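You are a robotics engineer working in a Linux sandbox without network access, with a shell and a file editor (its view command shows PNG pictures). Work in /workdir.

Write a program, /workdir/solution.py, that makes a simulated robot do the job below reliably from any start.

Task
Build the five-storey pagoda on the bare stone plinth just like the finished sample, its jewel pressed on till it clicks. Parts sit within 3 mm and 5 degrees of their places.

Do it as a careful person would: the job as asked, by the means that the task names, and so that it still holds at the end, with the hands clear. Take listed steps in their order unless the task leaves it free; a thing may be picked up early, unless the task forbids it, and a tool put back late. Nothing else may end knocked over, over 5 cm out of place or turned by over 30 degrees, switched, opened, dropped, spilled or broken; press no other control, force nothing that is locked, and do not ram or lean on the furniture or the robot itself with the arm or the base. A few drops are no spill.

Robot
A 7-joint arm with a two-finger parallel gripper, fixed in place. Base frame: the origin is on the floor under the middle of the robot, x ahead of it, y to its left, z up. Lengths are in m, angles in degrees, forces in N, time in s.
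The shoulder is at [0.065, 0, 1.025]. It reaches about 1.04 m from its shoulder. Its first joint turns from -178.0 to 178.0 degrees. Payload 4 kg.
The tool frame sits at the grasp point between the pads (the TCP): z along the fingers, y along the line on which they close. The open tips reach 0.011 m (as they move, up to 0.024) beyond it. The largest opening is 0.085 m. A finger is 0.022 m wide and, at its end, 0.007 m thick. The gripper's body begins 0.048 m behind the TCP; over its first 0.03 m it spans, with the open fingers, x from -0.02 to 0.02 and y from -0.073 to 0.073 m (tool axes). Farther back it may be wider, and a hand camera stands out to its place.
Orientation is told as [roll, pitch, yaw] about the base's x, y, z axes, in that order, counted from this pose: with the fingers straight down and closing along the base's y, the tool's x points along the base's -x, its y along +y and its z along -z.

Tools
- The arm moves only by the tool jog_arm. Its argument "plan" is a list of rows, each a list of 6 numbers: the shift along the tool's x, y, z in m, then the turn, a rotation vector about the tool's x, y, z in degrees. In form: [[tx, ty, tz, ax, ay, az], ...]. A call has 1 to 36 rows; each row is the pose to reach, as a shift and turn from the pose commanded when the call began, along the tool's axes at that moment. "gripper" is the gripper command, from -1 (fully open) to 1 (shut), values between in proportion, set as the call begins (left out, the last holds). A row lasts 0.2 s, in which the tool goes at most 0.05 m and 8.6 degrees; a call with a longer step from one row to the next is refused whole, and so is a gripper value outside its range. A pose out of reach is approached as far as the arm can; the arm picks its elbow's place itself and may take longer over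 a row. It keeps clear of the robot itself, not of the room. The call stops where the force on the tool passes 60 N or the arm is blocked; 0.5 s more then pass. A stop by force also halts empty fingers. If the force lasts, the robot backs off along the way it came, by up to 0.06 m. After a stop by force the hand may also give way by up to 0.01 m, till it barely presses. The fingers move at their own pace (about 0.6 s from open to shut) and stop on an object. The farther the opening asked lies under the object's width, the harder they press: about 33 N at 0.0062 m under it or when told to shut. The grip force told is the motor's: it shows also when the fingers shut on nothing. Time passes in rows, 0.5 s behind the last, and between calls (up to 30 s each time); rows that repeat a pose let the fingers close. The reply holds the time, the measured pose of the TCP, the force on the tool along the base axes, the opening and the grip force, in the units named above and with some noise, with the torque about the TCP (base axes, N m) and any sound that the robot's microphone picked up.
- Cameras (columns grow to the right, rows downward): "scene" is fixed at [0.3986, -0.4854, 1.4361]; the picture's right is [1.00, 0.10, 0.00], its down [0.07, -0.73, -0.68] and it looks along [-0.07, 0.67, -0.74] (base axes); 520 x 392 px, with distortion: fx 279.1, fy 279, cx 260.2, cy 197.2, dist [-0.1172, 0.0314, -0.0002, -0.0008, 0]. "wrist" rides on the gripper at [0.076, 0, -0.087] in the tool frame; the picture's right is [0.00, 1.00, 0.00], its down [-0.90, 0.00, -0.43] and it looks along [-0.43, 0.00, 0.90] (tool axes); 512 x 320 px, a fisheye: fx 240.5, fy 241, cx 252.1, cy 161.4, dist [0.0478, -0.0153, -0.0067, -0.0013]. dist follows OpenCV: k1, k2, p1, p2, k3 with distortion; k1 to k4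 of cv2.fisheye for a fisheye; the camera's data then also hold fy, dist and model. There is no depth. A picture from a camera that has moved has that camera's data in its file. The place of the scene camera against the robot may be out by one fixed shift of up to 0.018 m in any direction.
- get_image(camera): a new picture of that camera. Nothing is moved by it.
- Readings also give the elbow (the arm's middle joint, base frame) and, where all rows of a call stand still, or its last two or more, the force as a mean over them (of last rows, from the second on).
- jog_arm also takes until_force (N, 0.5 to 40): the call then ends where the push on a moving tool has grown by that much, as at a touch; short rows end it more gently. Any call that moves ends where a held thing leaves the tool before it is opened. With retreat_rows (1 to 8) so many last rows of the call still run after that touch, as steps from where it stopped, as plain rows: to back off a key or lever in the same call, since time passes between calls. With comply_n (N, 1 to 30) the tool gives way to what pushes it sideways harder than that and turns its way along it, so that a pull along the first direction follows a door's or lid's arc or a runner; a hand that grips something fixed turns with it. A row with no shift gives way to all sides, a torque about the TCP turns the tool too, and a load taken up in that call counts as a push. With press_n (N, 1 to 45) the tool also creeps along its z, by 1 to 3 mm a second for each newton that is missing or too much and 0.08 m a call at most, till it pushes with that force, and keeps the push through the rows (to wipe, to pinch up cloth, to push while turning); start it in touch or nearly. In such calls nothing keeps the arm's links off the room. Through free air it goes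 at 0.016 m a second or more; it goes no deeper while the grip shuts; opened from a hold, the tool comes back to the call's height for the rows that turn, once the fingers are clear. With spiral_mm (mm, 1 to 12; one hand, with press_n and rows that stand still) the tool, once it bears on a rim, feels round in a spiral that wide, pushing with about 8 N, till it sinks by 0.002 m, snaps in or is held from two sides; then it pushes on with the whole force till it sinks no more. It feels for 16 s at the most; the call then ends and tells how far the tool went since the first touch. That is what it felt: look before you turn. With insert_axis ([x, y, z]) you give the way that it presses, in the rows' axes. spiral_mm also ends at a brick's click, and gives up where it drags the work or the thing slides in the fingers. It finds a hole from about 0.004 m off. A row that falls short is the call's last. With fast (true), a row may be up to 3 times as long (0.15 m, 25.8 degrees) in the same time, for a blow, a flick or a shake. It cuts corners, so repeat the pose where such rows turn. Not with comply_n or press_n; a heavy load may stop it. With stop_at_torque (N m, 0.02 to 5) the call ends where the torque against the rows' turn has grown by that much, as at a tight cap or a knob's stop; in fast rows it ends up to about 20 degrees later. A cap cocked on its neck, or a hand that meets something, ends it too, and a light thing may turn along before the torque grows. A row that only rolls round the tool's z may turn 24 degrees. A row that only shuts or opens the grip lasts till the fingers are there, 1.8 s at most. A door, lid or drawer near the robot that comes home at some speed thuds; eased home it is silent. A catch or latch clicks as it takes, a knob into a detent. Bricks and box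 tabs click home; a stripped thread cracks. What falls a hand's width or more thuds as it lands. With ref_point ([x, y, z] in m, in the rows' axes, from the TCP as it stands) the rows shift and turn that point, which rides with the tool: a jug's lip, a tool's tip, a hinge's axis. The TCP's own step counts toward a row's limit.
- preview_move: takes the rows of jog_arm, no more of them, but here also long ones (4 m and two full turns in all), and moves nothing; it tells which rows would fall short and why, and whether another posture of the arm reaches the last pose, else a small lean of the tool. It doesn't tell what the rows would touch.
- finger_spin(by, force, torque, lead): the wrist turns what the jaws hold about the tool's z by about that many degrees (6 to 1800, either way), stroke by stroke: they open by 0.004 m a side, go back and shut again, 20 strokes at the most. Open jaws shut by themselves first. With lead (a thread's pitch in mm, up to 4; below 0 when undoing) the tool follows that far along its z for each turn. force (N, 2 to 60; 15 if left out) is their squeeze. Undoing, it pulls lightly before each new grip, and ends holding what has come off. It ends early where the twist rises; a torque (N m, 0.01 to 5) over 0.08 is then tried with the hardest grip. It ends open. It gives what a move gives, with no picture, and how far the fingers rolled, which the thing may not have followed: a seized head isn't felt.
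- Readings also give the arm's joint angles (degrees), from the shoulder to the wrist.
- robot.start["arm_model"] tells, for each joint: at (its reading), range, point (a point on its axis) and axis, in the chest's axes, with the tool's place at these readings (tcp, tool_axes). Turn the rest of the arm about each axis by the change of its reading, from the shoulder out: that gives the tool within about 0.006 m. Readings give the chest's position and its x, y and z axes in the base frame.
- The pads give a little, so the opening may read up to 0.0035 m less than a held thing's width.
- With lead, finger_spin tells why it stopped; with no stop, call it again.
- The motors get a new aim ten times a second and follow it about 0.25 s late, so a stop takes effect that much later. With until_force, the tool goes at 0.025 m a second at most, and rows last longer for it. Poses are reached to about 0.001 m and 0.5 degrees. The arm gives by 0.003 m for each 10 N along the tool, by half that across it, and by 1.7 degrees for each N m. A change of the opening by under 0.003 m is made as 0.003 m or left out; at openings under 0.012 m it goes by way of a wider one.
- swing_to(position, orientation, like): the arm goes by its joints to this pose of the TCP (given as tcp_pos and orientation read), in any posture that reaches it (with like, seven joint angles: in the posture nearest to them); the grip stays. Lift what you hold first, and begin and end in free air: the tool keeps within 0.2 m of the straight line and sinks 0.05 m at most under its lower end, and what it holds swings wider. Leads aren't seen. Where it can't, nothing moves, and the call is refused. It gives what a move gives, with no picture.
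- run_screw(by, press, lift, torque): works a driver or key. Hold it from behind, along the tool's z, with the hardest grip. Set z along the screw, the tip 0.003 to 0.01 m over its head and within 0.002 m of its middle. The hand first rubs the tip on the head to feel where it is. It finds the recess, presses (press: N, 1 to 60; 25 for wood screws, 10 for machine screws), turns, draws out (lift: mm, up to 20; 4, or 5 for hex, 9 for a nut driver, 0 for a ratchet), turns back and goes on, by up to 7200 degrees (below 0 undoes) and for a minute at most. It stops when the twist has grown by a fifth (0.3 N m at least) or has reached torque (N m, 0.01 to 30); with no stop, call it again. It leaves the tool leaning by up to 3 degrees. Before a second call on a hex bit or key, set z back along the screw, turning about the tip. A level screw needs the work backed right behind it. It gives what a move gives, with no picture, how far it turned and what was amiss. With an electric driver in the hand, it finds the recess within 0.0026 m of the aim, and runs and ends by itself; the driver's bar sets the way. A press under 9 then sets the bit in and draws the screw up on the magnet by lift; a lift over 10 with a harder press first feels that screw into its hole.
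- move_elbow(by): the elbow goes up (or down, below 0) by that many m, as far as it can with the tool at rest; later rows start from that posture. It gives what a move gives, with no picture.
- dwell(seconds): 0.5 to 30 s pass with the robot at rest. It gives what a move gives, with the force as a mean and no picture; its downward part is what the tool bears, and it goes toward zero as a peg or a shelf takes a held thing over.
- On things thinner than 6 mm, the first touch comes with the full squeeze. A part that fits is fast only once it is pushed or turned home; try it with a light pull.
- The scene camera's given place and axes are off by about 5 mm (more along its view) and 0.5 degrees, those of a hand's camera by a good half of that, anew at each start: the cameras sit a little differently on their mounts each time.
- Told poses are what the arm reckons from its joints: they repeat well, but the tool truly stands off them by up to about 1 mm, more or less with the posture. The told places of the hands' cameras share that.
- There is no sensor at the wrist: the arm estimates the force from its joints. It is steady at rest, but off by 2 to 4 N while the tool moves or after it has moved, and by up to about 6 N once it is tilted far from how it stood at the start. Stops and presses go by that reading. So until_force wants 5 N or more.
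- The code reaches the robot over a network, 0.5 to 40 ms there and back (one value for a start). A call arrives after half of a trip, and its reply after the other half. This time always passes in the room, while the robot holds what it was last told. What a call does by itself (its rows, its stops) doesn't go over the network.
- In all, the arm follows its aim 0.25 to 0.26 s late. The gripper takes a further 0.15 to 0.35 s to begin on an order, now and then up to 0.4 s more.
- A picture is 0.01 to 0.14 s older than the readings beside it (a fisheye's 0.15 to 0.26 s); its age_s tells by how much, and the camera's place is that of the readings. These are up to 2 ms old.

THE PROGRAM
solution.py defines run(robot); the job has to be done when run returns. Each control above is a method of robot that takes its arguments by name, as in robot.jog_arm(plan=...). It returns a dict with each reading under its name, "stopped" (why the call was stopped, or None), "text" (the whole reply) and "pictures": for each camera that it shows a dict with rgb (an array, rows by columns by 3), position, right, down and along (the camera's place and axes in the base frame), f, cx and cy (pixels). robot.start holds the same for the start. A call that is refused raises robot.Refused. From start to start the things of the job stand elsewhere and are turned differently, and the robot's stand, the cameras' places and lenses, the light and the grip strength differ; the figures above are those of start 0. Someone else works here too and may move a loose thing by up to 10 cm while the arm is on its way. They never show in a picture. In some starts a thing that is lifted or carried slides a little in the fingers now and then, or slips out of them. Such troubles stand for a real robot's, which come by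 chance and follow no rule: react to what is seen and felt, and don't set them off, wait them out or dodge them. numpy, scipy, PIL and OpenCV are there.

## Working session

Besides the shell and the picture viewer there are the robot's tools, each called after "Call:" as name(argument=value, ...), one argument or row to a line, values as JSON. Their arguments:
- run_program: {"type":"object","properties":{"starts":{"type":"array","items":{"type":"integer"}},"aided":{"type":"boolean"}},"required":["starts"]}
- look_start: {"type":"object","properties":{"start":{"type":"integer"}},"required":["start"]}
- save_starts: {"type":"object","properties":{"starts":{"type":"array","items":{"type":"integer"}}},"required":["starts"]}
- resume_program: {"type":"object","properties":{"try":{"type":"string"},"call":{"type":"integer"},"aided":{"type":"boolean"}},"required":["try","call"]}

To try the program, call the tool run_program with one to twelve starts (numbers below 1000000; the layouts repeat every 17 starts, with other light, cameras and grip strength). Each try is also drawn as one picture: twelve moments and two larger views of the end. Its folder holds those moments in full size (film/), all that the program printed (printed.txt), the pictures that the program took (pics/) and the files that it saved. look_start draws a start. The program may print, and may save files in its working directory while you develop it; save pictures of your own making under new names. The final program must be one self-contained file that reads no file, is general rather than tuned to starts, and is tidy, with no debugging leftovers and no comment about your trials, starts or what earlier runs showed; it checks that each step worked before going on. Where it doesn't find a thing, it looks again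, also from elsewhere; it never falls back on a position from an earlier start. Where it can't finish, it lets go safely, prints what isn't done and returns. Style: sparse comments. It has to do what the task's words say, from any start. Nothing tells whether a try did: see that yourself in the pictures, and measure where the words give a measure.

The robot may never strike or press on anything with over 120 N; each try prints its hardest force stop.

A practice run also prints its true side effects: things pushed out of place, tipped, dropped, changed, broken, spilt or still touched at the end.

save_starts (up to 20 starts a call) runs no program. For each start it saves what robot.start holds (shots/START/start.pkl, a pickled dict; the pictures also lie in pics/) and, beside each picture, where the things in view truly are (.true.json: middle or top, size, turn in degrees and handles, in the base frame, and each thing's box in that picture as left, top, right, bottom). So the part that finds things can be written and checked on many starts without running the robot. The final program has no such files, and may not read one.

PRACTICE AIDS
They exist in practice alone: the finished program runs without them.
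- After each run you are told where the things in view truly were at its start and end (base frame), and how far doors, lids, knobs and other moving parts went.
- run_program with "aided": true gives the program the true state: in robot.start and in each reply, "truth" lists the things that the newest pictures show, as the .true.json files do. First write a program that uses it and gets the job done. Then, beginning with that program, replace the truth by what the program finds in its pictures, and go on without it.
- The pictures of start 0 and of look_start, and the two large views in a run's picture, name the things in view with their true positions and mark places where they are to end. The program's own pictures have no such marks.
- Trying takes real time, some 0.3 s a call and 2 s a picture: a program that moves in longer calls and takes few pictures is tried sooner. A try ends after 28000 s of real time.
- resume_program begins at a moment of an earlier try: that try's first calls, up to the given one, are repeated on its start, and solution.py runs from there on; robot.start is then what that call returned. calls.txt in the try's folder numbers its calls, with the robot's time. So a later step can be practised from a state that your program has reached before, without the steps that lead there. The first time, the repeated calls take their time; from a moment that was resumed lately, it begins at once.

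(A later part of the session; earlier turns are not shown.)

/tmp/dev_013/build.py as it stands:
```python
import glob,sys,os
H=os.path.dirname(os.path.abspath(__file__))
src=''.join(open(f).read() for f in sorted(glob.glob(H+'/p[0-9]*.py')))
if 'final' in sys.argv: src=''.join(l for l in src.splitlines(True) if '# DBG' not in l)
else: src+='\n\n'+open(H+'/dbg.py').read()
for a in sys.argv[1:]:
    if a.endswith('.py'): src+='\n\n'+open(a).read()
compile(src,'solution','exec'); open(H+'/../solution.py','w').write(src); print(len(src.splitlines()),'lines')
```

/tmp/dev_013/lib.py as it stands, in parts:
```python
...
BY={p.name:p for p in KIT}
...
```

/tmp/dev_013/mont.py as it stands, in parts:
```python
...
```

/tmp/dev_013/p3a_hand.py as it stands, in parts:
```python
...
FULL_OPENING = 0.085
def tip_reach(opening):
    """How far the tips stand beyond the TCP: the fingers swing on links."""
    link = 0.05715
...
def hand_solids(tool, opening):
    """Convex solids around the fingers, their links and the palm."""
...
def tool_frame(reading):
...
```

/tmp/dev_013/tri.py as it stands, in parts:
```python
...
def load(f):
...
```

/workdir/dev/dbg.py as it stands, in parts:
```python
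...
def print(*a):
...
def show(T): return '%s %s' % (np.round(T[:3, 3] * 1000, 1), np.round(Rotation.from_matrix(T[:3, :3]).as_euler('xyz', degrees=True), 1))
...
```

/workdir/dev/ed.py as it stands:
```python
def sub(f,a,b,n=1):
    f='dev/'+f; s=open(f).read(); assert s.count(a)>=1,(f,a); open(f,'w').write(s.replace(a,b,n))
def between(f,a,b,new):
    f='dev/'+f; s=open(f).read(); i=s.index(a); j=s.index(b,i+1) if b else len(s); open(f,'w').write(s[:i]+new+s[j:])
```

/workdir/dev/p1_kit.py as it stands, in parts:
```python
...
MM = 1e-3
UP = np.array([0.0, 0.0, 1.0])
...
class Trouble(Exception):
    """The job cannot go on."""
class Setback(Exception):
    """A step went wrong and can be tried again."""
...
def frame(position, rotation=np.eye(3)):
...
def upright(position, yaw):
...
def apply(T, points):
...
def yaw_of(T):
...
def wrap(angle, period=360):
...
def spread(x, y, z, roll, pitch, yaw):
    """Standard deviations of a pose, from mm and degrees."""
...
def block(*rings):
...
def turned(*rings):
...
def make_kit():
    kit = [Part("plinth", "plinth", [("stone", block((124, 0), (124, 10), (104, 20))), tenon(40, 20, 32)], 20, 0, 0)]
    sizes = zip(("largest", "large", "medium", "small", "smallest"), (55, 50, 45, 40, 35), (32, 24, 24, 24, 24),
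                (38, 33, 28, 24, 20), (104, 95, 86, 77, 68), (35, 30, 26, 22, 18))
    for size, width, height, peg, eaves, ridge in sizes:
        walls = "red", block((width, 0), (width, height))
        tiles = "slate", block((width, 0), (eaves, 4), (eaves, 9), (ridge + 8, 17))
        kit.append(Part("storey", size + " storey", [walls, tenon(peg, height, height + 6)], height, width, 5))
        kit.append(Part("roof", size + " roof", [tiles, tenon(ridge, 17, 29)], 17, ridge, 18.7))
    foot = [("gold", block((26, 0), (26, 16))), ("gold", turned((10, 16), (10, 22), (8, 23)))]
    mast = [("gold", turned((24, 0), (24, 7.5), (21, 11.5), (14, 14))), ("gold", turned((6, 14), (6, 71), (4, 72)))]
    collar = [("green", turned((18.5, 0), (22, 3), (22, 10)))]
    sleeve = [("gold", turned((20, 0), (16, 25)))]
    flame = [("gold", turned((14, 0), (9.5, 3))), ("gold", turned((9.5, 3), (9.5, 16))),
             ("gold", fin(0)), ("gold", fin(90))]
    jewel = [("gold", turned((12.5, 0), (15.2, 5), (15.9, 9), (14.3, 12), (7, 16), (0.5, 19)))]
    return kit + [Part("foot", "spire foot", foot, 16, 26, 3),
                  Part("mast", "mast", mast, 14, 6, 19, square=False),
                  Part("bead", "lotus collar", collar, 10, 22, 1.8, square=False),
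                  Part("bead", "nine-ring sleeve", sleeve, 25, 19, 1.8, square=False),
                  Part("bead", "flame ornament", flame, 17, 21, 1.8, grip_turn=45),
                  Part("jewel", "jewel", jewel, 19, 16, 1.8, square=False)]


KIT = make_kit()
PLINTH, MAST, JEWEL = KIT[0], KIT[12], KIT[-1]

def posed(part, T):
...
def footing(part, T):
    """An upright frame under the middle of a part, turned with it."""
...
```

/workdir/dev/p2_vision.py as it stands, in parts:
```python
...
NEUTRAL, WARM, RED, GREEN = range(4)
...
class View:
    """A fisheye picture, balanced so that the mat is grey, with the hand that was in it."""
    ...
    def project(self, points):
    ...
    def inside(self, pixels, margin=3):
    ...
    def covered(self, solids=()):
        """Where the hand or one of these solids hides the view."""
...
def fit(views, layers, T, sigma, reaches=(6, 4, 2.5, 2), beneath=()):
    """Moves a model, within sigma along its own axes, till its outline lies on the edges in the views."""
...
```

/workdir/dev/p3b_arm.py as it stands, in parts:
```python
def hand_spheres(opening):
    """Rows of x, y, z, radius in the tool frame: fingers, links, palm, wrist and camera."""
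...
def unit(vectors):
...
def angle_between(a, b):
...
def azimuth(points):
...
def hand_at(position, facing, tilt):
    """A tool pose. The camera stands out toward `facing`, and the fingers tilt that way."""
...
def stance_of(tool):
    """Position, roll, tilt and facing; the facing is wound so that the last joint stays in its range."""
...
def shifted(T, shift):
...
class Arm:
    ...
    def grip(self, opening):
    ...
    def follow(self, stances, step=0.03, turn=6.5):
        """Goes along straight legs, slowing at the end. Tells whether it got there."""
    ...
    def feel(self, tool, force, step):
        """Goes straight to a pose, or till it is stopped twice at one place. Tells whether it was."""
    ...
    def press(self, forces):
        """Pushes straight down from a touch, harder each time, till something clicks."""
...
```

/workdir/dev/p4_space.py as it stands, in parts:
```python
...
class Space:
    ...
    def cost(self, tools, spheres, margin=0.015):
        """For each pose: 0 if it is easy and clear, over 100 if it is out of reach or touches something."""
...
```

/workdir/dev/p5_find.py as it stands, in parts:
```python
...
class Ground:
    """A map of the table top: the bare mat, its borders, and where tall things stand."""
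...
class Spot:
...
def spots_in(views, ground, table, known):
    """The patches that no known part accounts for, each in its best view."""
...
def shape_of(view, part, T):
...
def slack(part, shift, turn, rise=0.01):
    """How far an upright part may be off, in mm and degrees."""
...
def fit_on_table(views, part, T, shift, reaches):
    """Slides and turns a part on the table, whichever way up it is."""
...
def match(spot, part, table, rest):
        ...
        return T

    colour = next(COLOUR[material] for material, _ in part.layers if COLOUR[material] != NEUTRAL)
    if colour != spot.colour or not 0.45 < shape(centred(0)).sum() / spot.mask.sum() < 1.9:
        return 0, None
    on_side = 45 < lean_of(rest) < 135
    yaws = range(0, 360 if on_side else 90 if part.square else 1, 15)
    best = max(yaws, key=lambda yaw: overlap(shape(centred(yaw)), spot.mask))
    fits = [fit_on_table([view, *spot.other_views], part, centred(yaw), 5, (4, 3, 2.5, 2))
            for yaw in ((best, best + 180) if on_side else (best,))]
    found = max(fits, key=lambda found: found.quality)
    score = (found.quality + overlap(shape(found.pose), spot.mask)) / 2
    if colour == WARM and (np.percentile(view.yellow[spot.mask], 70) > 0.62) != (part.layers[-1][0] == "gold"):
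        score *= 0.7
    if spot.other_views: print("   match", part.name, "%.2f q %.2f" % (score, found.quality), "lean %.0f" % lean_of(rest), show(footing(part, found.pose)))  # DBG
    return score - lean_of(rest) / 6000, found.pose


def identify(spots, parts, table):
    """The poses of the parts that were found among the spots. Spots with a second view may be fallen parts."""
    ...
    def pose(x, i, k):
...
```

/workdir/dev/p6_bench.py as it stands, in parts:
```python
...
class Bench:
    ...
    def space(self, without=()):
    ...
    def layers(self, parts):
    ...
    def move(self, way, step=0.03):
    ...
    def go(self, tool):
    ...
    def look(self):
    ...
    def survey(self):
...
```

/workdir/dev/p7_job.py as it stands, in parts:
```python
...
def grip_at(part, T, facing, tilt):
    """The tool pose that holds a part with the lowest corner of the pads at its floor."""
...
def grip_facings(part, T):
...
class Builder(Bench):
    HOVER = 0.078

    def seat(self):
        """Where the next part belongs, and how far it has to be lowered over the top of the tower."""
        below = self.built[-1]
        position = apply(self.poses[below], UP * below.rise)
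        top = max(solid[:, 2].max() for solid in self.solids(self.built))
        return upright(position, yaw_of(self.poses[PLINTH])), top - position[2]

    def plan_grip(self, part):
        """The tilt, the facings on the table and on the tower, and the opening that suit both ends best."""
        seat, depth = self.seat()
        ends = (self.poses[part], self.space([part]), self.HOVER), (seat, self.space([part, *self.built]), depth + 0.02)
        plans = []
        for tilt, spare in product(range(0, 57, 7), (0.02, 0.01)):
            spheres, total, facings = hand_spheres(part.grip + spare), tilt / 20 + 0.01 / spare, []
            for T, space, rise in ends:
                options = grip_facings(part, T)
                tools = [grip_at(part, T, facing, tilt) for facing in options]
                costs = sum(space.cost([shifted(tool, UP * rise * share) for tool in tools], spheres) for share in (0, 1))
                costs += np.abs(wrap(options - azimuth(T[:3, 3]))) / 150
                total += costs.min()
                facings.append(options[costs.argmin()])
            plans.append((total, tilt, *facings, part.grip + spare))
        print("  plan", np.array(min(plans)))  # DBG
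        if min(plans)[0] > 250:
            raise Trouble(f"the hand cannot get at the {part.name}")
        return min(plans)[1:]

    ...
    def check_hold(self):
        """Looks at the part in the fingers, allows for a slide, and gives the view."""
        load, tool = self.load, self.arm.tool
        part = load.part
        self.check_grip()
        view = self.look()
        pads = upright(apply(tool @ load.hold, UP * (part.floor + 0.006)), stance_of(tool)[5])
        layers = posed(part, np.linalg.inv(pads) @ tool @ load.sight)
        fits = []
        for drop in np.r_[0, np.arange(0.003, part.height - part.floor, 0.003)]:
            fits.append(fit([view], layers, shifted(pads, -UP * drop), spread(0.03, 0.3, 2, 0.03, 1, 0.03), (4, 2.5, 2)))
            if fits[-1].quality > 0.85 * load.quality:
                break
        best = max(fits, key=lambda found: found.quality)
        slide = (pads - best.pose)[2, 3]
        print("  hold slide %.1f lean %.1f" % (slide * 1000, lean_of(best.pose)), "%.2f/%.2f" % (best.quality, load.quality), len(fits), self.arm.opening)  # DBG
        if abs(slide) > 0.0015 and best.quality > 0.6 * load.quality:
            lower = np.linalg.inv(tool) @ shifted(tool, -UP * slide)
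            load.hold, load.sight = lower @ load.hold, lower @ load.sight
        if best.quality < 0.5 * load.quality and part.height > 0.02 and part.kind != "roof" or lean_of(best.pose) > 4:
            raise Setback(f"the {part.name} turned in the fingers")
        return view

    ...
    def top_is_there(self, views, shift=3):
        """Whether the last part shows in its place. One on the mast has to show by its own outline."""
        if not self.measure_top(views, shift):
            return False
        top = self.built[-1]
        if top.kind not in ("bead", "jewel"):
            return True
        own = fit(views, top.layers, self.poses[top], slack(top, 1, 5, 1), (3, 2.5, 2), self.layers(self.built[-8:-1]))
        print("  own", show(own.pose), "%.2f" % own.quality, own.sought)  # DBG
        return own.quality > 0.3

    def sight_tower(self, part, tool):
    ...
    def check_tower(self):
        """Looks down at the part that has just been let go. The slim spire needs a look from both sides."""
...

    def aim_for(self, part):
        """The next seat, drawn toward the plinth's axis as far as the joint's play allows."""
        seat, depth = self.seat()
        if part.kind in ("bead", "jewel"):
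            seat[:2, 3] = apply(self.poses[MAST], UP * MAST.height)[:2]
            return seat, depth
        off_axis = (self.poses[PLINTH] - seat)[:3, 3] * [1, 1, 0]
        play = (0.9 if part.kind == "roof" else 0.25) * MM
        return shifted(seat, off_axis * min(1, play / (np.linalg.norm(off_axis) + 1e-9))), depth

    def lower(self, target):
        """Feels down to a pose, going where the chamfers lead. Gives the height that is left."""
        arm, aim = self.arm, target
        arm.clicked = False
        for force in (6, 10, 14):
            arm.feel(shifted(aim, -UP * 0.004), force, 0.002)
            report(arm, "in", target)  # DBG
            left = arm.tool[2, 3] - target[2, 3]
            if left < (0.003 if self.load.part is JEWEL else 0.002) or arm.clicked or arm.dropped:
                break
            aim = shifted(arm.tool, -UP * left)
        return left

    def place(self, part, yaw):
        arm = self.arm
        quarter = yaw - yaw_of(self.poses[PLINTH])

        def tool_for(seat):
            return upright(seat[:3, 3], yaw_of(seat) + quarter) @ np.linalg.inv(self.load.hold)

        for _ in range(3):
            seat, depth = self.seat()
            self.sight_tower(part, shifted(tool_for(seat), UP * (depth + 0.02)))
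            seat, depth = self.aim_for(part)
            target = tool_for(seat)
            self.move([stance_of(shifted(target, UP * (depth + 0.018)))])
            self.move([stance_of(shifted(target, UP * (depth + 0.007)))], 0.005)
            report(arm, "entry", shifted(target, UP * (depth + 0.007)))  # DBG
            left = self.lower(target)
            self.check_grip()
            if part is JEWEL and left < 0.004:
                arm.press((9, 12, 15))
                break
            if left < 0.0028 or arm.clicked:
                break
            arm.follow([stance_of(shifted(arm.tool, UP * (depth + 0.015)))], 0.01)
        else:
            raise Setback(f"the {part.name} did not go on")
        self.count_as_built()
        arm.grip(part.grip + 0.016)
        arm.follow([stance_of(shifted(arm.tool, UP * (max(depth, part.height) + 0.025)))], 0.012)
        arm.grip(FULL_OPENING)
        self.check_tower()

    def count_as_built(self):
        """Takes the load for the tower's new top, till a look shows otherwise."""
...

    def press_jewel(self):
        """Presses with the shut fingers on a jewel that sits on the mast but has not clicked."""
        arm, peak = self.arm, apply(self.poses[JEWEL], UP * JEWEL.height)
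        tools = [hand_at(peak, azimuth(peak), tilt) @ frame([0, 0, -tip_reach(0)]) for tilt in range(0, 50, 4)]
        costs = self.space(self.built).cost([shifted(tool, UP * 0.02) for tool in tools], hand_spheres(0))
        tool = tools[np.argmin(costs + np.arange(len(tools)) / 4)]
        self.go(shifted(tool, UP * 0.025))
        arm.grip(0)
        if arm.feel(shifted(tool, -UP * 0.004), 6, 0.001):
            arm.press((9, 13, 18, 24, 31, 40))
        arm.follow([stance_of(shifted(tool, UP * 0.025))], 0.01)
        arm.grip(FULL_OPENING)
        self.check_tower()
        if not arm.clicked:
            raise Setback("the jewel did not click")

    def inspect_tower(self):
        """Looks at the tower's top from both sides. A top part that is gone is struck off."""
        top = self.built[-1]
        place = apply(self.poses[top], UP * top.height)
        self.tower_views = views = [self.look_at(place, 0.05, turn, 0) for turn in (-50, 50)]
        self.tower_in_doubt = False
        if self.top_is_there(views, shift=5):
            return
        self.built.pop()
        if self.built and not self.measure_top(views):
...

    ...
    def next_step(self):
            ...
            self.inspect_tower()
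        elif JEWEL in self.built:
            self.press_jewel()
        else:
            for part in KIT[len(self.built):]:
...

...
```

```bash
cd /workdir && python - <<'E'
import sys; sys.path.insert(0,'dev')
from ed import *
f='dev/p1_kit.py'
sub(f,'''block((26, 0), (26, 16)))''','''block((25.5, 0), (25.7, 15.6)))''')
sub(f,'''    mast = [("gold", turned((24, 0), (24, 7.5), (21, 11.5), (14, 14))), ("gold", turned((6, 14), (6, 71), (4, 72)))]
''','''    mast = [("gold", turned((23.5, 0), (23.2, 6.6), (20, 10.5), (12, 13.5))),
            ("gold", turned((5.3, 13.5), (5.3, 68.5), (3, 71.3)))]
''')
sub(f,'turned((20, 0), (16, 25))','turned((19.4, 0), (15.2, 24.8))')
E
cat > /tmp/piv.py <<'E'
import sys; sys.path.insert(0,'dev')
from lib import *
for d in sorted(glob.glob('runs/02[23]_start*')):
    L=pickle.load(open(d+'/log.pkl','rb')); S=pickle.load(open(d+'/state.pkl','rb'))
    for i,(t,r,l) in enumerate(L):
        if 'check_hold' in t and BY[r['load'][0]].kind in ('bead','jewel'):
            p=BY[r['load'][0]]
            v=View(r['pictures']['wrist'],S['tint'],S['mount'],hand_solids(tool_frame(l),l['opening']))
            tool=tool_frame(l); T=tool@r['load'][2]
            pads=upright(apply(T,UP*p.height/2),stance_of(tool)[5])
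            out=[]
            for a in (0,-30,30,-60,60,-90,90,-135,135,180):
                R=frame([0,0,0],Rotation.from_euler('y',a,degrees=True).as_matrix())
                lay=posed(p,R@np.linalg.inv(pads)@T)
                f=fit([v],lay,pads,spread(1.5,0.5,2,0.03,5 if a else 1,5 if p.square else .03),(4,2.5,2))
                out.append('%.2f'%f.quality)
            print(d[-6:],i,p.name[:6],'%.2f |'%r['load'][3],' '.join(out))
E
python /tmp/piv.py | sort -k3,3 -s
```

```text
start1 100 flame  0.79 | 0.75 0.47 0.44 0.44 0.48 0.25 0.30 0.50 0.21 0.62
start3 105 flame  0.68 | 0.58 0.63 0.22 0.45 0.48 0.52 0.40 0.29 0.50 0.45
start2 105 flame  0.76 | 0.56 0.54 0.32 0.48 0.43 0.56 0.49 0.29 0.42 0.48
start4 107 flame  0.62 | 0.37 0.40 0.27 0.53 0.33 0.34 0.25 0.22 0.56 0.37
start4 108 flame  0.62 | 0.34 0.42 0.22 0.44 0.25 0.35 0.26 0.28 0.50 0.39
start4 109 flame  0.62 | 0.38 0.41 0.27 0.44 0.25 0.32 0.24 0.23 0.55 0.35
start4 129 flame  0.65 | 0.52 0.62 0.23 0.65 0.29 0.51 0.36 0.26 0.53 0.50
start5 154 flame  0.69 | 0.52 0.45 0.41 0.37 0.36 0.36 0.32 0.35 0.49 0.45
start6 111 flame  0.73 | 0.66 0.38 0.30 0.21 0.64 0.35 0.31 0.43 0.43 0.55
start7 137 flame  0.81 | 0.74 0.33 0.42 0.55 0.58 0.37 0.29 0.46 0.44 0.53
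start8 126 flame  0.70 | 0.68 0.69 0.29 0.66 0.50 0.53 0.46 0.42 0.48 0.53
start1 106 jewel 0.94 | 0.87 0.48 0.62 0.39 0.69 0.35 0.25 0.86 0.34 0.82
start3 111 jewel 0.87 | 0.75 0.42 0.52 0.36 0.55 0.41 0.61 0.47 0.51 0.55
start2 111 jewel 0.60 | 0.81 0.46 0.33 0.36 0.60 0.64 0.70 0.57 0.60 0.70
start4 135 jewel 0.68 | 0.65 0.60 0.60 0.45 0.60 0.49 0.41 0.63 0.42 0.63
start5 160 jewel 0.86 | 0.83 0.76 0.33 0.48 0.33 0.29 0.35 0.20 0.59 0.74
start6 117 jewel 0.71 | 0.77 0.33 0.48 0.51 0.59 0.37 0.36 0.69 0.31 0.70
start7 143 jewel 0.96 | 0.85 0.40 0.60 0.42 0.74 0.25 0.42 0.87 0.31 0.72
start8 132 jewel 0.83 | 0.78 0.47 0.25 0.36 0.41 0.61 0.61 0.37 0.60 0.65
start1 88 lotus  0.93 | 0.98 0.86 0.91 0.38 0.66 0.08 0.18 0.94 0.70 0.97
start3 93 lotus  0.84 | 0.93 0.44 0.88 0.27 0.84 0.83 0.62 0.78 0.25 0.89
start2 93 lotus  0.90 | 0.96 0.35 0.90 0.25 0.86 0.87 0.65 0.84 0.26 0.90
start4 95 lotus  0.76 | 0.89 0.40 0.87 0.26 0.80 0.82 0.69 0.81 0.27 0.87
start5 111 lotus  0.90 | 0.93 0.34 0.91 0.19 0.88 0.80 0.57 0.85 0.22 0.91
start6 99 lotus  0.68 | 0.57 0.66 0.68 0.29 0.65 0.35 0.30 0.69 0.43 0.78
start7 125 lotus  0.82 | 0.92 0.26 0.91 0.22 0.90 0.69 0.50 0.84 0.52 0.89
start8 114 lotus  0.85 | 0.90 0.40 0.90 0.21 0.88 0.79 0.60 0.82 0.22 0.91
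start1 94 nine-r 0.75 | 0.84 0.28 0.74 0.18 0.73 0.43 0.36 0.72 0.20 0.77
start3 99 nine-r 0.77 | 0.90 0.49 0.76 0.50 0.75 0.63 0.73 0.52 0.47 0.66
start2 99 nine-r 0.86 | 0.93 0.50 0.64 0.45 0.80 0.60 0.83 0.50 0.50 0.67
start4 101 nine-r 0.68 | 0.88 0.51 0.79 0.49 0.82 0.58 0.78 0.52 0.43 0.68
start5 148 nine-r 0.81 | 0.89 0.53 0.56 0.48 0.80 0.60 0.75 0.54 0.49 0.64
start6 105 nine-r 0.79 | 0.80 0.00 0.79 0.00 0.00 0.14 0.14 0.48 0.00 0.55
start7 131 nine-r 0.84 | 0.92 0.29 0.65 0.42 0.94 0.41 0.31 0.68 0.47 0.65
start8 120 nine-r 0.85 | 0.95 0.49 0.60 0.50 0.71 0.52 0.47 0.63 0.33 0.61Traceback (most recent call last):
  File "<stdin>", line 4, in <module>
  File "/workdir/dev/ed.py", line 2, in sub
    f='dev/'+f; s=open(f).read(); assert s.count(a)>=1,(f,a); open(f,'w').write(s.replace(a,b,n))
                  ~~~~^^^
FileNotFoundError: [Errno 2] No such file or directory: 'dev/dev/p1_kit.py'
```

```bash
cd /workdir && python - <<'E'
import sys; sys.path.insert(0,'dev')
from ed import *
f='p1_kit.py'
sub(f,'''block((26, 0), (26, 16)))''','''block((25.5, 0), (25.7, 15.6)))''')
sub(f,'''    mast = [("gold", turned((24, 0), (24, 7.5), (21, 11.5), (14, 14))), ("gold", turned((6, 14), (6, 71), (4, 72)))]
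''','''    mast = [("gold", turned((23.5, 0), (23.2, 6.6), (20, 10.5), (12, 13.5))),
            ("gold", turned((5.3, 13.5), (5.3, 68.5), (3, 71.3)))]
''')
sub(f,'turned((20, 0), (16, 25))','turned((19.4, 0), (15.2, 24.8))')
sub(f,'PLINTH, MAST, JEWEL = KIT[0], KIT[12], KIT[-1]','PLINTH, MAST, FLAME, JEWEL = KIT[0], KIT[12], KIT[15], KIT[16]')
E
cat > /tmp/exp_flame.py <<'E'
def _exp(self):
    self.survey(); arm=self.arm; part=FLAME
    T=self.poses[part]; base=azimuth(T[:3,3])
    for gt in (45,52,57,63,70,78,85,90,97):
        fac=yaw_of(T)+gt; fac=base+wrap(fac-base,90)
        tool=grip_at(part,T,fac,0)
        self.move([stance_of(shifted(tool,UP*0.05))]); arm.grip(0.04)
        arm.feel(tool,8,0.004)
        v=self.look(); f0=fit([v],part.layers,T,slack(part,2,8),(3,2.5,2,2))
        arm.grip(0); o1=arm.opening
        self.move([stance_of(shifted(tool,UP*0.02))]); arm.reading=self.robot.dwell(seconds=8); o2=arm.opening
        arm.feel(shifted(tool,-UP*0.002),6,0.003); arm.grip(0.04)
        v=self.look(); f1=max((fit([v],part.layers,f0.pose@upright([0,0,0],a),slack(part,2,8),(3,2.5,2,2)) for a in (-12,0,12)),key=lambda f:f.quality)
        print('G turn %d: before %.1f after %.1f  q %.2f %.2f open %.1f %.1f'%(gt,(stance_of(arm.tool)[5]-yaw_of(f0.pose))%90,(stance_of(arm.tool)[5]-yaw_of(f1.pose))%90,f0.quality,f1.quality,o1*1000,o2*1000))
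        T=f1.pose
        self.move([stance_of(shifted(tool,UP*0.05))])
    raise Trouble('done')
Builder.build=_exp
E
grep -B1 "== flame" runs/023_start8/trace.txt; n=$(grep -B1 "== flame" runs/023_start8/trace.txt | awk '/snap/{print $2}'); python dev/resume.py runs/023_start8 $n /tmp/exp_flame.py
```

```text
  snap 410
== flame ornament 708.3
1635 lines
```

Call:
resume_program(
  try="023_start8",
  call=410,
)

```text
start 8: the program ran to its end; ended at 939 s after 110 calls; force stops 0; side effects: none; picture: runs/024_start8/film.png
truly, at the start (base frame, m): pagoda plinth middle [0.489, 0.299, 0.746], turned -45.0 degrees; largest storey middle [0.261, 0.348, 0.749], turned 47.0 degrees; largest roof middle [0.371, 0.401, 0.744], turned -135.0 degrees; large storey middle [0.647, -0.079, 0.745], turned -63.0 degrees; large roof middle [0.572, 0.168, 0.744], turned -24.0 degrees; medium storey middle [0.792, -0.103, 0.745], turned 55.0 degrees; medium roof middle [0.129, 0.588, 0.744], turned 101.0 degrees; small storey middle [0.378, 0.259, 0.745], turned -173.0 degrees; small roof middle [0.289, 0.522, 0.744], turned -48.0 degrees; smallest storey middle [0.214, 0.423, 0.745], turned 160.0 degrees; smallest roof middle [0.705, 0.097, 0.744], turned 8.0 degrees; square spire foot middle [0.798, 0.028, 0.741], turned -115.0 degrees; spire mast middle [0.654, 0.02, 0.766], turned -155.0 degrees; lotus collar middle [0.429, 0.131, 0.735], turned 130.0 degrees; nine-ring sleeve middle [0.592, 0.048, 0.742], turned -178.0 degrees; flame ornament middle [0.286, 0.262, 0.738], turned -161.0 degrees
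truly, at the end (base frame, m): pagoda plinth middle [0.489, 0.299, 0.746], turned -45.0 degrees; largest storey middle [0.489, 0.299, 0.769], turned -45.0 degrees; largest roof middle [0.489, 0.3, 0.796], turned -135.0 degrees; large roof middle [0.489, 0.3, 0.837], turned 45.0 degrees; medium storey middle [0.489, 0.3, 0.855], turned 135.0 degrees; medium roof middle [0.488, 0.3, 0.878], turned 45.0 degrees; small storey middle [0.488, 0.3, 0.895], turned 135.0 degrees; small roof middle [0.488, 0.3, 0.919], turned -135.0 degrees; smallest storey middle [0.489, 0.3, 0.936], turned 45.0 degrees; smallest roof middle [0.489, 0.3, 0.96], turned 45.0 degrees; square spire foot middle [0.489, 0.3, 0.974], turned -45.0 degrees; spire mast middle [0.489, 0.301, 1.014], turned -125.0 degrees; lotus collar middle [0.489, 0.301, 0.996], turned 146.0 degrees; nine-ring sleeve middle [0.489, 0.301, 1.014], turned -145.0 degrees; sample pagoda middle [0.499, 0.502, 0.897], turned -50.0 degrees
G turn 45: before 42.6 after 43.0  q 0.78 0.80 open 20.8 20.8
G turn 52: before 53.3 after 54.1  q 0.85 0.87 open 20.8 20.8
G turn 57: before 56.4 after 56.6  q 0.86 0.87 open 20.3 20.3
G turn 63: before 62.5 after 61.8  q 0.87 0.86 open 20.8 20.8
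G turn 70: before 71.1 after 70.5  q 0.83 0.87 open 20.8 20.8
G turn 78: before 78.4 after 75.5  q 0.89 0.84 open 20.3 20.3
G turn 85: before 86.2 after 86.0  q 0.84 0.84 open 20.8 20.8
G turn 90: before 0.9 after 0.6  q 0.84 0.87 open 20.8 20.8
G turn 97: before 7.8 after 8.2  q 0.87 0.85 open 20.8 20.8
Stopped: done.
Not done: put on the flame ornament, put on the jewel, press the jewel home.
```

```bash
cd /workdir && python - <<'E'
import sys; sys.path.insert(0,'dev')
from ed import *
sub('p1_kit.py','flame, 17, 21, 1.8, grip_turn=45)','flame, 17, 20.5, 1.8, grip_turn=56)')
f='p7_job.py'
sub(f,'''        if abs(slide) > 0.0015 and best.quality > 0.6 * load.quality:''','''        if not -0.0025 < slide < 0.001 and best.quality > 0.6 * load.quality:''')
sub(f,'''        own = fit(views, top.layers, self.poses[top], slack(top, 1, 5, 1), (3, 2.5, 2), self.layers(self.built[-8:-1]))
        print("  own", show(own.pose), "%.2f" % own.quality, own.sought)  # DBG
        return own.quality > 0.3
''','''        T, beneath = self.poses[top], self.layers(self.built[-8:-1])
        own = max((fit(views, top.layers, upright(T[:3, 3], yaw_of(T) + turn), slack(top, 1, 8, 1), (3, 2.5, 2), beneath)
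                   for turn in range(0, 90 if top.square else 1, 15)), key=lambda found: found.quality)
        print("  own", show(own.pose), "%.2f" % own.quality, own.sought)  # DBG
        self.poses[top] = upright(T[:3, 3], yaw_of(own.pose))
        return own.quality > 0.3
''')
between(f,'    def aim_for(self, part):','    def lower(self, target):','')
sub(f,'''    def place(self, part, yaw):
''','''    def centre(self):
        """Eases the seated part toward the plinth's axis, so that the play of the joints does not add up."""
        tool = self.arm.tool
        off_axis = (self.poses[PLINTH] - tool @ self.load.hold)[:3, 3] * [1, 1, 0]
        print("  off axis", off_axis * 1000)  # DBG
        if np.linalg.norm(off_axis) > 0.6 * MM:
            centred = shifted(tool, unit(off_axis) * min(np.linalg.norm(off_axis), 2 * MM))
            self.move([stance_of(shifted(end, UP * 1.5 * MM)) for end in (tool, centred)], MM)
            self.lower(centred)

    def place(self, part, yaw):
''')
sub(f,'''            seat, depth = self.aim_for(part)
            target = tool_for(seat)
''','''            seat, depth = self.seat()
            if MAST in self.built:
                seat[:2, 3] = apply(self.poses[MAST], UP * MAST.height)[:2]
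            target = tool_for(seat)
''')
sub(f,'''        self.count_as_built()
        arm.grip(part.grip + 0.016)
        arm.follow([stance_of(shifted(arm.tool, UP * (max(depth, part.height) + 0.025)))], 0.012)
        arm.grip(FULL_OPENING)
        self.check_tower()
''','''        if MAST not in self.built:
            self.centre()
        self.count_as_built()
        self.leave_tower(part.grip + 0.016, max(depth, part.height) + 0.025)

    def leave_tower(self, opening, rise):
        arm = self.arm
        arm.grip(opening)
        arm.follow([stance_of(shifted(arm.tool, UP * rise))], 0.012)
        arm.grip(FULL_OPENING)
        self.check_tower()
''')
between(f,'    def press_jewel(self):','    def inspect_tower(self):','''    def approach_top(self, tools, opening):
        """Goes over the easiest of these poses at the tower's top, and gives it."""
        costs = self.space(self.built).cost([shifted(tool, UP * 0.02) for tool in tools], hand_spheres(opening))
        wishes = [angle_between(tool[:3, 2], -UP) / 16 for tool in tools]
        tool = tools[np.argmin(costs + wishes)]
        self.go(shifted(tool, UP * 0.04))
        self.arm.grip(opening)
        return tool

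    def flame_skew(self):
        return wrap(yaw_of(self.poses[FLAME]) - yaw_of(self.poses[PLINTH]), 90)

    def turn_flame(self):
        """Takes hold of the flame ornament where it sits, and turns its fins square with the tower."""
        arm, T, opening = self.arm, self.poses[FLAME], FLAME.grip + 0.016
        self.flame_turns += 1
        grips = [grip_at(FLAME, T, facing, tilt) for facing in grip_facings(FLAME, T) for tilt in range(0, 43, 7)]
        tool = self.approach_top(grips, opening)
        arm.feel(tool, 8, 0.003)
        if (arm.tool - tool)[2, 3] < 0.002:
            arm.grip(0)
            squared = upright(T[:3, 3] + UP * MM, yaw_of(T) - self.flame_skew())
            arm.follow([stance_of(squared @ np.linalg.inv(T) @ tool)], turn=3)
        self.leave_tower(opening, 0.05)

    def press_jewel(self):
        """Presses with the shut fingers on a jewel that sits on the mast but has not clicked."""
        arm, peak = self.arm, apply(self.poses[JEWEL], UP * JEWEL.height)
        tips = frame([0, 0, -tip_reach(0)])
        tool = self.approach_top([hand_at(peak, azimuth(peak), tilt) @ tips for tilt in range(0, 50, 4)], 0)
        if arm.feel(shifted(tool, -UP * 0.004), 6, 0.001):
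            arm.press((9, 13, 18, 24, 31, 40))
        self.leave_tower(0, 0.03)
        if not arm.clicked:
            raise Setback("the jewel did not click")

''')
sub(f,'''        elif JEWEL in self.built:
            self.press_jewel()
''','''        elif self.built[-1:] == [FLAME] and abs(self.flame_skew()) > 2.5 and self.flame_turns < 3:
            self.turn_flame()
        elif JEWEL in self.built:
            self.press_jewel()
''')
sub(f,'''    HOVER = 0.078
''','''    HOVER = 0.078
    flame_turns = 0
''')
E
sed -n '/== small storey/,/== small roof/p' runs/023_start5/trace.txt | cut -c1-170 | grep -v "snap\|pic \|   go " | head -50
```

```text
== small storey 317.4
  plan [ 0.53  0.   80.84 44.99  0.06]
  fit [192.8 573.6 728.8] [ 0.   0.  80.9] 0.88 0.92 176
   down [-0.06 -0.02 -0.28] [-0.5  -0.   -0.01] F [2.8, 0.6, -1.0] open 0.06 0.1  
  fit [192.5 573.5 728.8] [ 0.   0.  80.8] 0.90 0.90 305
   shut  F [2.8, 0.7, -1.0] open 0.04 38.1  
  sight [-0.2  0.  -0.3] [-0.4 -0.1 -0.2] 0.82 219
  station (90, np.float64(0.095), 0) 2.7
   carry 2 z 0.210 clutter 0.0/13
   SOUND heard: thud
Trying again: the small storey slipped out.
  moved flame ornament
   match flame ornament 0.57 q 0.76 lean 0 [262.9 400.7 728.8] [ 0.   0.  39.4]
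   match flame ornament 0.39 q 0.37 lean 90 [264.6 401.  728.8] [   0.     0.  -132.6]
   match flame ornament 0.43 q 0.45 lean 90 [265.8 402.3 729.9] [  0.    0.  -85.4]
   match flame ornament 0.39 q 0.38 lean 90 [265.9 400.4 729.9] [  0.    0.  164.5]
   match flame ornament 0.43 q 0.45 lean 180 [263.8 401.6 728.8] [ 0.   0.  37.5]
   match small storey 0.55 q 0.21 lean 0 [273.3 354.6 728.8] [ 0.   0.  22.6]
   match small storey 0.60 q 0.34 lean 90 [278.5 354.9 728.8] [ 0.   0.  23.8]
   match small storey 0.64 q 0.40 lean 180 [268.5 353.3 728.8] [ 0.   0.  24.8]
  sorted 1 2 2 ['flame ornament', 'small storey']
== small storey 360.8
  turn plan 2.0 [  0.27   0.35   0.76   0.   -25.   114.81] [ 0.28  0.48  0.75  0.   65.   -9.33]
  fit [272.3 355.3 728.8] [ 0.   0.  24.7] 0.85 0.85 79
   down [-0.33  0.76 -0.14] [-0.3   0.2  -0.01] F [2.3, 1.9, -0.7] open 0.0545 0.0  
  fit [272.7 355.6 728.8] [ 0.  0. 25.] 0.78 0.78 145
   shut  F [2.4, 1.8, -0.8] open 0.04 38.1  
   carry 6 z 0.070 clutter 6.8/19
   set down [-0.2   0.4   2.09] [0.4  0.1  0.33] F [3.1, 0.1, -0.9] open 0.04 38.3 stopped in row 3: the force on the tool chang 
Trying again: the small storey had fallen over.
   match small storey 0.40 q 0.16 lean 0 [286.  476.  728.8] [ 0.   0.  64.3]
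   match small storey 0.82 q 0.76 lean 90 [289.5 479.1 728.5] [ 0.   0.  -8.9]
   match small storey 0.42 q 0.20 lean 180 [285.2 477.6 728.8] [ 0.   0.  52.2]
  sorted 1 1 1 ['small storey']
== small storey 413.5
  turn plan 1.6 [  0.29   0.48   0.75   0.   -15.    -8.9 ] [ 0.28  0.48  0.75  0.   63.   -9.33]
  fit [289.  478.9 728.4] [ 0.   0.  -8.8] 0.95 0.84 93
   down [-0.7  -0.1  -0.38] [-0.2   0.    0.12] F [0.7, 1.0, -1.6] open 0.0541 0.1  
  fit [289.  478.5 728.2] [ 0.   0.  -9.1] 0.96 0.85 194
   shut  F [1.6, 1.3, -0.9] open 0.04 37.6  
   carry 2 z 0.067 clutter 0.0/7
   set down [ 0.5   0.1  -1.04] [ 0.    0.2  -0.17] F [3.1, 0.0, 3.0] open 0.04 37.1  
Trying again: the small storey had fallen over.
   match small storey 0.92 q 0.90 lean 0 [284.4 479.7 728.8] [ 0.   0.  80.3]
   match small storey 0.53 q 0.35 lean 90 [284.4 475.6 728.8] [  0.    0.  -99.6]
   match small storey 0.74 q 0.57 lean 180 [285.  479.2 728.8] [ 0.   0.  80.2]
  sorted 1 1 1 ['small storey']
== small storey 461.9
  plan [ 0.6   0.   80.28 44.99  0.06]
  fit [284.6 479.6 728.8] [ 0.   0.  80.5] 0.91 0.93 175
```

```bash
cd /workdir && sed -n '/== nine/,/== flame/p' runs/023_start5/trace.txt | cut -c1-170 | grep -v "snap\|   go " | sed 's/ call [0-9]*//' | awk '/pic /{printf "%s ",$2; next} {print}' | head -80
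```

```text
== nine-ring sleeve 714.6
  plan [  1.01   0.   345.    44.99   0.04]
114   fit [378.6 571.7 728.8] [ 0.  0. -0.] 0.74 0.91 57
   down [ 0.03 -0.4  -0.23] [ 0.  -0.4  0.2] F [0.5, -0.2, -0.2] open 0.0389 0.0  
115   fit [379.  570.9 728.8] [0. 0. 0.] 0.75 0.95 100
   shut  F [1.1, -0.2, -0.3] open 0.0191 38.0  
116   sight [-1.1 -0.5 -0.4] [ 0.4  0.4 -0. ] 0.85 54
  station (70, np.float64(0.11), 0) 2.3
   carry 4 z 0.200 clutter 0.0/18
   SOUND heard: thud
Trying again: the nine-ring sleeve slipped out.
117 118 119    match nine-ring sleeve 0.42 q 0.22 lean 0 [381.2 490.6 728.8] [ 0.  0. -0.]
   match nine-ring sleeve 0.68 q 0.49 lean 90 [379.7 491.1 728.7] [   0.     0.  -151.3]
   match nine-ring sleeve 0.43 q 0.21 lean 180 [380.6 489.7 728.8] [0. 0. 0.]
  sorted 1 1 1 ['nine-ring sleeve']
== nine-ring sleeve 751.4
  turn plan 4.6 [  0.37   0.49   0.76   0.   -25.   208.71] [  0.36   0.48   0.75   0.    65.   -16.75]
120   fit [377.4 490.6 728.6] [   0.     0.  -143.5] 0.49 0.84 71
   down [-0.32  0.21 -0.05] [-0.2   0.1   0.32] F [2.3, 0.0, -1.8] open 0.0336 0.1  
121   fit [376.1 490.  728.4] [   0.     0.  -144.4] 0.37 0.84 90
Trying again: the nine-ring sleeve is not where it was.
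122 123 124    match nine-ring sleeve 0.47 q 0.25 lean 0 [377.7 488.8 728.8] [0. 0. 0.]
   match nine-ring sleeve 0.66 q 0.48 lean 90 [379.5 491.3 728.7] [   0.     0.  -147.7]
   match nine-ring sleeve 0.47 q 0.30 lean 180 [379.6 489.6 728.8] [0. 0. 0.]
  sorted 1 1 1 ['nine-ring sleeve']
== nine-ring sleeve 785.2
  turn plan 5.3 [  0.37   0.49   0.76   0.   -25.   212.31] [  0.36   0.48   0.75   0.    65.   -16.75]
125   fit [377.5 490.  728.6] [   0.     0.  -144.2] 0.49 0.85 72
   down [-1.01 -0.15 -0.  ] [-0.1  -0.5   0.16] F [-0.2, 0.0, -0.8] open 0.0345 0.0  
126   fit [375.9 489.3 728.5] [   0.     0.  -144.3] 0.39 0.83 89
Trying again: the nine-ring sleeve is not where it was.
127 128 129    match nine-ring sleeve 0.49 q 0.27 lean 0 [378.1 489.7 728.8] [ 0.  0. -0.]
   match nine-ring sleeve 0.65 q 0.45 lean 90 [379.6 491.4 728.7] [   0.     0.  -148.8]
   match nine-ring sleeve 0.49 q 0.30 lean 180 [379.9 490.3 728.8] [0. 0. 0.]
  sorted 1 1 1 ['nine-ring sleeve']
== nine-ring sleeve 819.2
  turn plan 5.0 [  0.37   0.49   0.76   0.   -25.   211.17] [  0.36   0.48   0.75  -0.    65.   -16.75]
130   fit [377.3 490.1 728.6] [   0.     0.  -143.3] 0.50 0.85 71
   down [ 0.52 -0.15  1.09] [-0.2   0.1   0.15] F [1.2, -0.2, -1.1] open 0.0336 0.0  
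131   fit [376.6 489.4 728.5] [   0.     0.  -144.3] 0.41 0.84 89
   shut  F [1.6, -0.7, -1.2] open 0.0191 38.1  
   carry 6 z 0.069 clutter 0.0/28
   set down [-0.3  0.2  3. ] [-0.3  -0.1  -0.35] F [2.3, -1.3, -1.4] open 0.0191 37.2 stopped in row 3: the force on the tool chang 
Trying again: the nine-ring sleeve had fallen over.
132 133 134    match nine-ring sleeve 0.47 q 0.29 lean 0 [375.6 473.9 728.8] [0. 0. 0.]
   match nine-ring sleeve 0.38 q 0.23 lean 90 [376.7 471.8 729. ] [  0.    0.  -52.8]
   match nine-ring sleeve 0.77 q 0.64 lean 180 [376.2 475.4 728.8] [ 0.  0. -0.]
  sorted 1 1 1 ['nine-ring sleeve']
== nine-ring sleeve 875.2
  turn plan 1.6 [  0.38   0.48   0.76   0.   -15.    90.  ] [  0.36   0.48   0.75   0.    63.   -16.75]
135   fit [376.7 475.3 728.8] [ 0.  0. -0.] 0.58 0.89 64
   down [-0.12 -0.57  0.67] [ 0.1 -0.1 -0.2] F [1.6, 0.9, -0.7] open 0.034 0.0  
136   fit [376.6 474.7 728.8] [ 0.  0. -0.] 0.50 0.92 100
   shut  F [1.1, 0.8, -0.1] open 0.0189 38.4  
   carry 6 z 0.068 clutter 0.0/18
   set down [ 0.2   0.2  -0.88] [-0.3  -0.   -0.45] F [1.5, -1.1, 5.5] open 0.0189 37.9  
Trying again: the nine-ring sleeve had fallen over.
137 138 139    match nine-ring sleeve 0.49 q 0.32 lean 0 [368.1 478.  728.8] [ 0.  0. -0.]
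   match nine-ring sleeve 0.69 q 0.50 lean 90 [370.8 477.2 728.7] [  0.    0.  -18.9]
   match nine-ring sleeve 0.46 q 0.28 lean 180 [371.9 476.7 728.8] [0. 0. 0.]
  sorted 1 1 1 ['nine-ring sleeve']
== nine-ring sleeve 923.6
  turn plan 2.3 [  0.38   0.48   0.76   0.   -15.   -18.92] [  0.36   0.48   0.75   0.    63.   -16.75]
140   fit [370.9 477.  728.6] [  0.    0.  -21.8] 0.52 0.88 70
  stray [0.5  0.64 0.75] 216 2.0109722913593293
   down [ 0.8  -0.15  1.03] [ 0.1   0.3  -0.31] F [0.0, 0.6, -0.6] open 0.034 0.1  
141   fit [371.1 476.8 728.2] [  0.    0.  -19.8] 0.63 0.93 96
   shut  F [0.0, 0.4, -0.1] open 0.0191 37.9  
   carry 2 z 0.067 clutter 0.0/7
   set down [-0.3  -0.2  -1.08] [-0.1  -0.1  -0.05] F [1.0, -1.0, 3.9] open 0.0191 37.9  
Trying again: the nine-ring sleeve had fallen over.
142 143 144    match nine-ring sleeve 0.71 q 0.59 lean 0 [372.8 476.2 728.8] [ 0.  0. -0.]
   match nine-ring sleeve 0.42 q 0.25 lean 90 [369.9 479.9 728.8] [  0.    0.  133.3]
   match nine-ring sleeve 0.44 q 0.23 lean 180 [373.  478.  728.8] [ 0.  0. -0.]
  sorted 1 1 1 ['nine-ring sleeve']
== nine-ring sleeve 972.8
  plan [ 0.52  0.   60.   44.99  0.04]
145   fit [372.8 476.1 728.8] [ 0.  0. -0.] 0.57 0.86 57
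   down [ 0.18 -0.04 -0.03] [-0.2  0.   0.2] F [0.9, 0.7, -0.3] open 0.0396 0.0  
146   fit [372.9 475.7 728.8] [0. 0. 0.] 0.56 0.89 100
```

```bash
cd /workdir && cat > /tmp/yel.py <<'E'
import sys; sys.path.insert(0,'dev')
from lib import *
from collections import defaultdict
for d in sorted(glob.glob('runs/02[23]_start*')):
    L=pickle.load(open(d+'/log.pkl','rb')); S=pickle.load(open(d+'/state.pkl','rb'))
    first=next((i for i,(t,r,l) in enumerate(L) if r['built']>0),None)
    if first is None: continue
    P=L[first][1]['poses']; R=defaultdict(list)
    for t,r,l in L[:first]:
        v=View(r['pictures']['wrist'],S['tint'],S['mount'],hand_solids(tool_frame(l),l['opening']))
        for n,T in P.items():
            p=BY[n]
            if p.kind=='storey' or 'collar' in n or np.linalg.norm(T[:3,3]-v.eye)>0.36 or not v.inside(v.project(T[:3,3]),20): continue
            m=shape_of(v,p,T)&(v.colour==WARM)&~v.covered()
            if m.sum()<30: continue
            im=np.log(cv2.GaussianBlur(v.image,(0,0),0.7)[m]+2)
            R['wood' if p.kind in('roof','plinth') else n[:5]].append((np.percentile(v.yellow[m],70),np.percentile(im[:,1]-im[:,2],70),np.percentile(im[:,0]-im[:,2],70)))
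    print(d[-6:],' '.join('%s %s'%(k,'%.2f-%.2f|%.2f-%.2f|%.2f-%.2f'%tuple(np.c_[np.min(x,0),np.max(x,0)].ravel())) for k,x in sorted(R.items()) if k in('wood','flame','nine-')))
E
python /tmp/yel.py
```

```text
start1 flame 0.64-0.76|0.82-1.03|1.13-1.33 nine- 0.70-0.78|0.87-1.04|1.14-1.32 wood 0.27-0.35|0.29-0.38|0.46-0.59
start3 flame 0.58-0.81|0.76-1.14|1.03-1.46 nine- 0.71-0.75|0.88-0.98|1.17-1.26 wood 0.27-0.37|0.29-0.40|0.48-0.63
start2 flame 0.72-0.84|0.95-1.20|1.21-1.55 nine- 0.71-0.76|0.88-1.01|1.16-1.29 wood 0.28-0.38|0.31-0.41|0.49-0.63
start4 flame 0.74-0.77|0.98-1.04|1.32-1.35 nine- 0.65-0.79|0.78-1.05|1.03-1.35 wood 0.26-0.37|0.28-0.41|0.44-0.64
start5 flame 0.54-0.78|0.67-1.04|0.94-1.36 nine- 0.63-0.74|0.72-1.03|0.99-1.31 wood 0.27-0.36|0.30-0.39|0.47-0.61
start6 flame 0.61-0.75|0.69-1.00|0.94-1.32 nine- 0.72-0.76|0.92-0.99|1.20-1.28 wood 0.26-0.36|0.28-0.40|0.44-0.63
start7 flame 0.54-0.79|0.63-1.02|0.87-1.34 nine- 0.70-0.81|0.82-1.03|1.12-1.31 wood 0.27-0.37|0.29-0.40|0.46-0.62
start8 flame 0.65-0.86|0.83-1.15|1.13-1.50 nine- 0.68-0.77|0.83-1.00|1.10-1.28 wood 0.26-0.36|0.28-0.39|0.45-0.60
```

```bash
cd /workdir && python - <<'E'
import sys; sys.path.insert(0,'dev')
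from ed import *
f='p5_find.py'
sub(f,'70) > 0.62)','70) > 0.47)')
sub(f,'''    fits = [fit_on_table([view, *spot.other_views], part, centred(yaw), 5, (4, 3, 2.5, 2))
''','''    reaches = (8, 6) * bool(spot.other_views) + (4, 3, 2.5, 2)
    fits = [fit_on_table([view, *spot.other_views], part, centred(yaw), 5, reaches)
''')
E
cat > dev/t_fallen.py <<'E'
# replays the close looks at lost parts in recorded runs
import sys; sys.path.insert(0,'dev')
from lib import *
import lib
out=[]
lib.print=lambda *a: out.append(' '.join(str(x) for x in a))
for d in sys.argv[1:]:
    L=pickle.load(open(d+'/log.pkl','rb')); S=pickle.load(open(d+'/state.pkl','rb')); SN=pickle.load(open(d+'/snaps.pkl','rb'))
    if not SN: continue
    sn=pickle.loads(SN[min(SN)]); g=Ground.__new__(Ground); vars(g).update(sn['ground'])
    def V(i): t,r,l=L[i]; return View(r['pictures']['wrist'],S['tint'],S['mount'],hand_solids(tool_frame(l),l['opening']))
    for i in range(1,len(L)-1):
        if all('sort_out' in L[k][0] and L[k][1]['built']>0 for k in (i,i+1)) and (i+2>=len(L) or 'sort_out' not in L[i+2][0]):
            P={BY[n]:T for n,T in L[i][1]['poses'].items()}
            known=[s for p,T in P.items() for m,s in posed(p,T)]
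            j=i-1
            while 'search' not in L[j][0].split('/')[2]: j-=1
            spots=[s for s in spots_in([V(k) for k in range(j,i)],g,S['table'],known) if s.doubt<1.4]
            o=[V(i),V(i+1)]
            spots=[s for s in spots if o[0].inside(o[0].project(s.place),90)]
            for s in spots: s.other_views=o
            out.clear(); r=identify(spots,[p for p in KIT if p not in P],S['table'])
            print(d[-10:],i,[p.name for p in r],' | '.join(' '.join(x.split('q')[0].split()[-1:]+x.split('lean')[1].split()[:1]) for x in out),[show(footing(p,T)) for p,T in r.items()])
E
python dev/t_fallen.py runs/02[23]_start*
```

```text
022_start1 25 ['lotus collar'] 0.93 0 | 0.45 90 | 0.87 180 ['[456.7 372.1 729.1] [0. 0. 0.]']
022_start3 27 ['lotus collar'] 0.88 0 | 0.42 90 | 0.89 180 ['[ 412.3 -146.8  729.5] [0. 0. 0.]']
022_start3 77 ['spire foot'] 0.84 0 | 0.61 90 ['[ 477.  -338.1  729.5] [ 0.   0.  60.7]']
023_start2 29 ['lotus collar'] 0.91 0 | 0.47 90 | 0.82 180 ['[393.9 231.  731. ] [0. 0. 0.]']
023_start2 82 ['lotus collar'] 0.90 0 | 0.49 90 | 0.85 180 ['[393.8 230.7 731. ] [ 0.  0. -0.]']
023_start4 43 ['medium storey'] 0.89 0 | 0.50 90 | 0.59 180 ['[701.9  24.8 728.8] [ 0.   0.  76.9]']
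023_start4 79 ['spire foot'] 0.85 0 | 0.61 90 ['[707.1 165.9 728.8] [ 0.   0.  13.8]']
023_start4 111 ['flame ornament'] 0.50 0 | 0.65 90 | 0.63 90 | 0.78 90 | 0.53 180 ['[162.  456.  729.8] [  0.    0.  -90.4]']
023_start4 116 ['flame ornament'] 0.51 0 | 0.54 90 | 0.64 90 | 0.72 90 | 0.56 180 ['[202.6 477.9 729.9] [  0.    0.  152.3]']
023_start4 121 ['flame ornament'] 0.77 0 | 0.44 90 | 0.54 90 | 0.43 90 | 0.66 180 ['[217.5 480.1 728.8] [ 0.   0.  55.4]']
023_start4 124 ['flame ornament'] 0.81 0 | 0.38 90 | 0.51 90 | 0.43 90 | 0.60 180 ['[217.4 480.2 728.8] [ 0.  0. 56.]']
023_start5 65 ['flame ornament', 'small storey'] 0.79 0 | 0.51 90 | 0.50 90 | 0.47 90 | 0.66 180 | 0.62 0 | 0.56 90 | 0.66 180 ['[262.8 401.1 728.8] [ 0.   0.  40.1]', '[268.5 353.1 728.8] [ 0.   0.  24.9]']
023_start5 70 ['small storey'] 0.38 0 | 0.82 90 | 0.40 180 ['[289.5 479.1 728.5] [ 0.   0.  -8.9]']
023_start5 75 ['small storey'] 0.92 0 | 0.53 90 | 0.74 180 ['[284.4 479.7 728.8] [ 0.   0.  80.3]']
023_start5 118 ['nine-ring sleeve'] 0.47 0 | 0.77 90 | 0.43 180 ['[380.1 490.7 728.7] [ 0.   0.  29.4]']
023_start5 123 ['nine-ring sleeve'] 0.48 0 | 0.72 90 | 0.47 180 ['[380.2 490.7 728.7] [ 0.   0.  29.5]']
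023_start5 128 ['nine-ring sleeve'] 0.50 0 | 0.72 90 | 0.48 180 ['[380.3 490.8 728.7] [ 0.   0.  28.8]']
023_start5 133 ['nine-ring sleeve'] 0.47 0 | 0.37 90 | 0.91 180 ['[376.2 475.4 728.8] [ 0.  0. -0.]']
023_start5 138 ['nine-ring sleeve'] 0.51 0 | 0.79 90 | 0.46 180 ['[370.9 477.3 728.7] [  0.    0.  -19.3]']
023_start5 143 ['nine-ring sleeve'] 0.84 0 | 0.45 90 | 0.45 180 ['[372.8 476.2 728.8] [ 0.  0. -0.]']
023_start6 28 ['lotus collar'] 0.86 0 | 0.44 90 | 0.83 180 ['[446.6 312.1 729.4] [0. 0. 0.]']
023_start6 83 ['mast'] 0.90 0 | 0.28 98 ['[466.3 254.5 729.4] [ 0.  0. -0.]']
023_start6 88 ['mast'] 0.91 0 | 0.28 98 ['[466.1 254.5 729.4] [ 0.  0. -0.]']
023_start7 49 ['lotus collar'] 0.90 0 | 0.45 90 | 0.84 180 ['[418.3 337.5 729.6] [ 0.  0. -0.]']
023_start7 59 ['large storey'] 0.90 0 | 0.49 90 | 0.68 180 ['[617.8  80.6 729.6] [ 0.   0.  45.4]']
023_start7 92 ['lotus collar'] 0.93 0 | 0.41 90 | 0.86 180 ['[418.6 337.3 729.6] [0. 0. 0.]']
023_start7 104 ['smallest roof'] 0.93 0 ['[710.6 234.8 729.6] [ 0.   0.  41.6]']
023_start8 34 ['lotus collar'] 0.90 0 | 0.45 90 | 0.84 180 ['[428.7 131.8 728.7] [ 0.  0. -0.]']
023_start8 46 ['large storey'] 0.93 0 | 0.40 90 | 0.72 180 ['[644.7 -79.7 728.7] [ 0.  0. 27.]']
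023_start8 74 ['lotus collar'] 0.91 0 | 0.45 90 | 0.82 180 ['[428.9 131.7 728.7] [ 0.  0. -0.]']
023_start8 85 ['smallest storey'] 0.88 0 | 0.66 90 | 0.61 180 ['[215.4 321.1 728.7] [ 0.   0.  52.2]']
023_start8 93 ['lotus collar'] 0.93 0 | 0.47 90 | 0.83 180 ['[428.8 131.9 728.7] [0. 0. 0.]']
```

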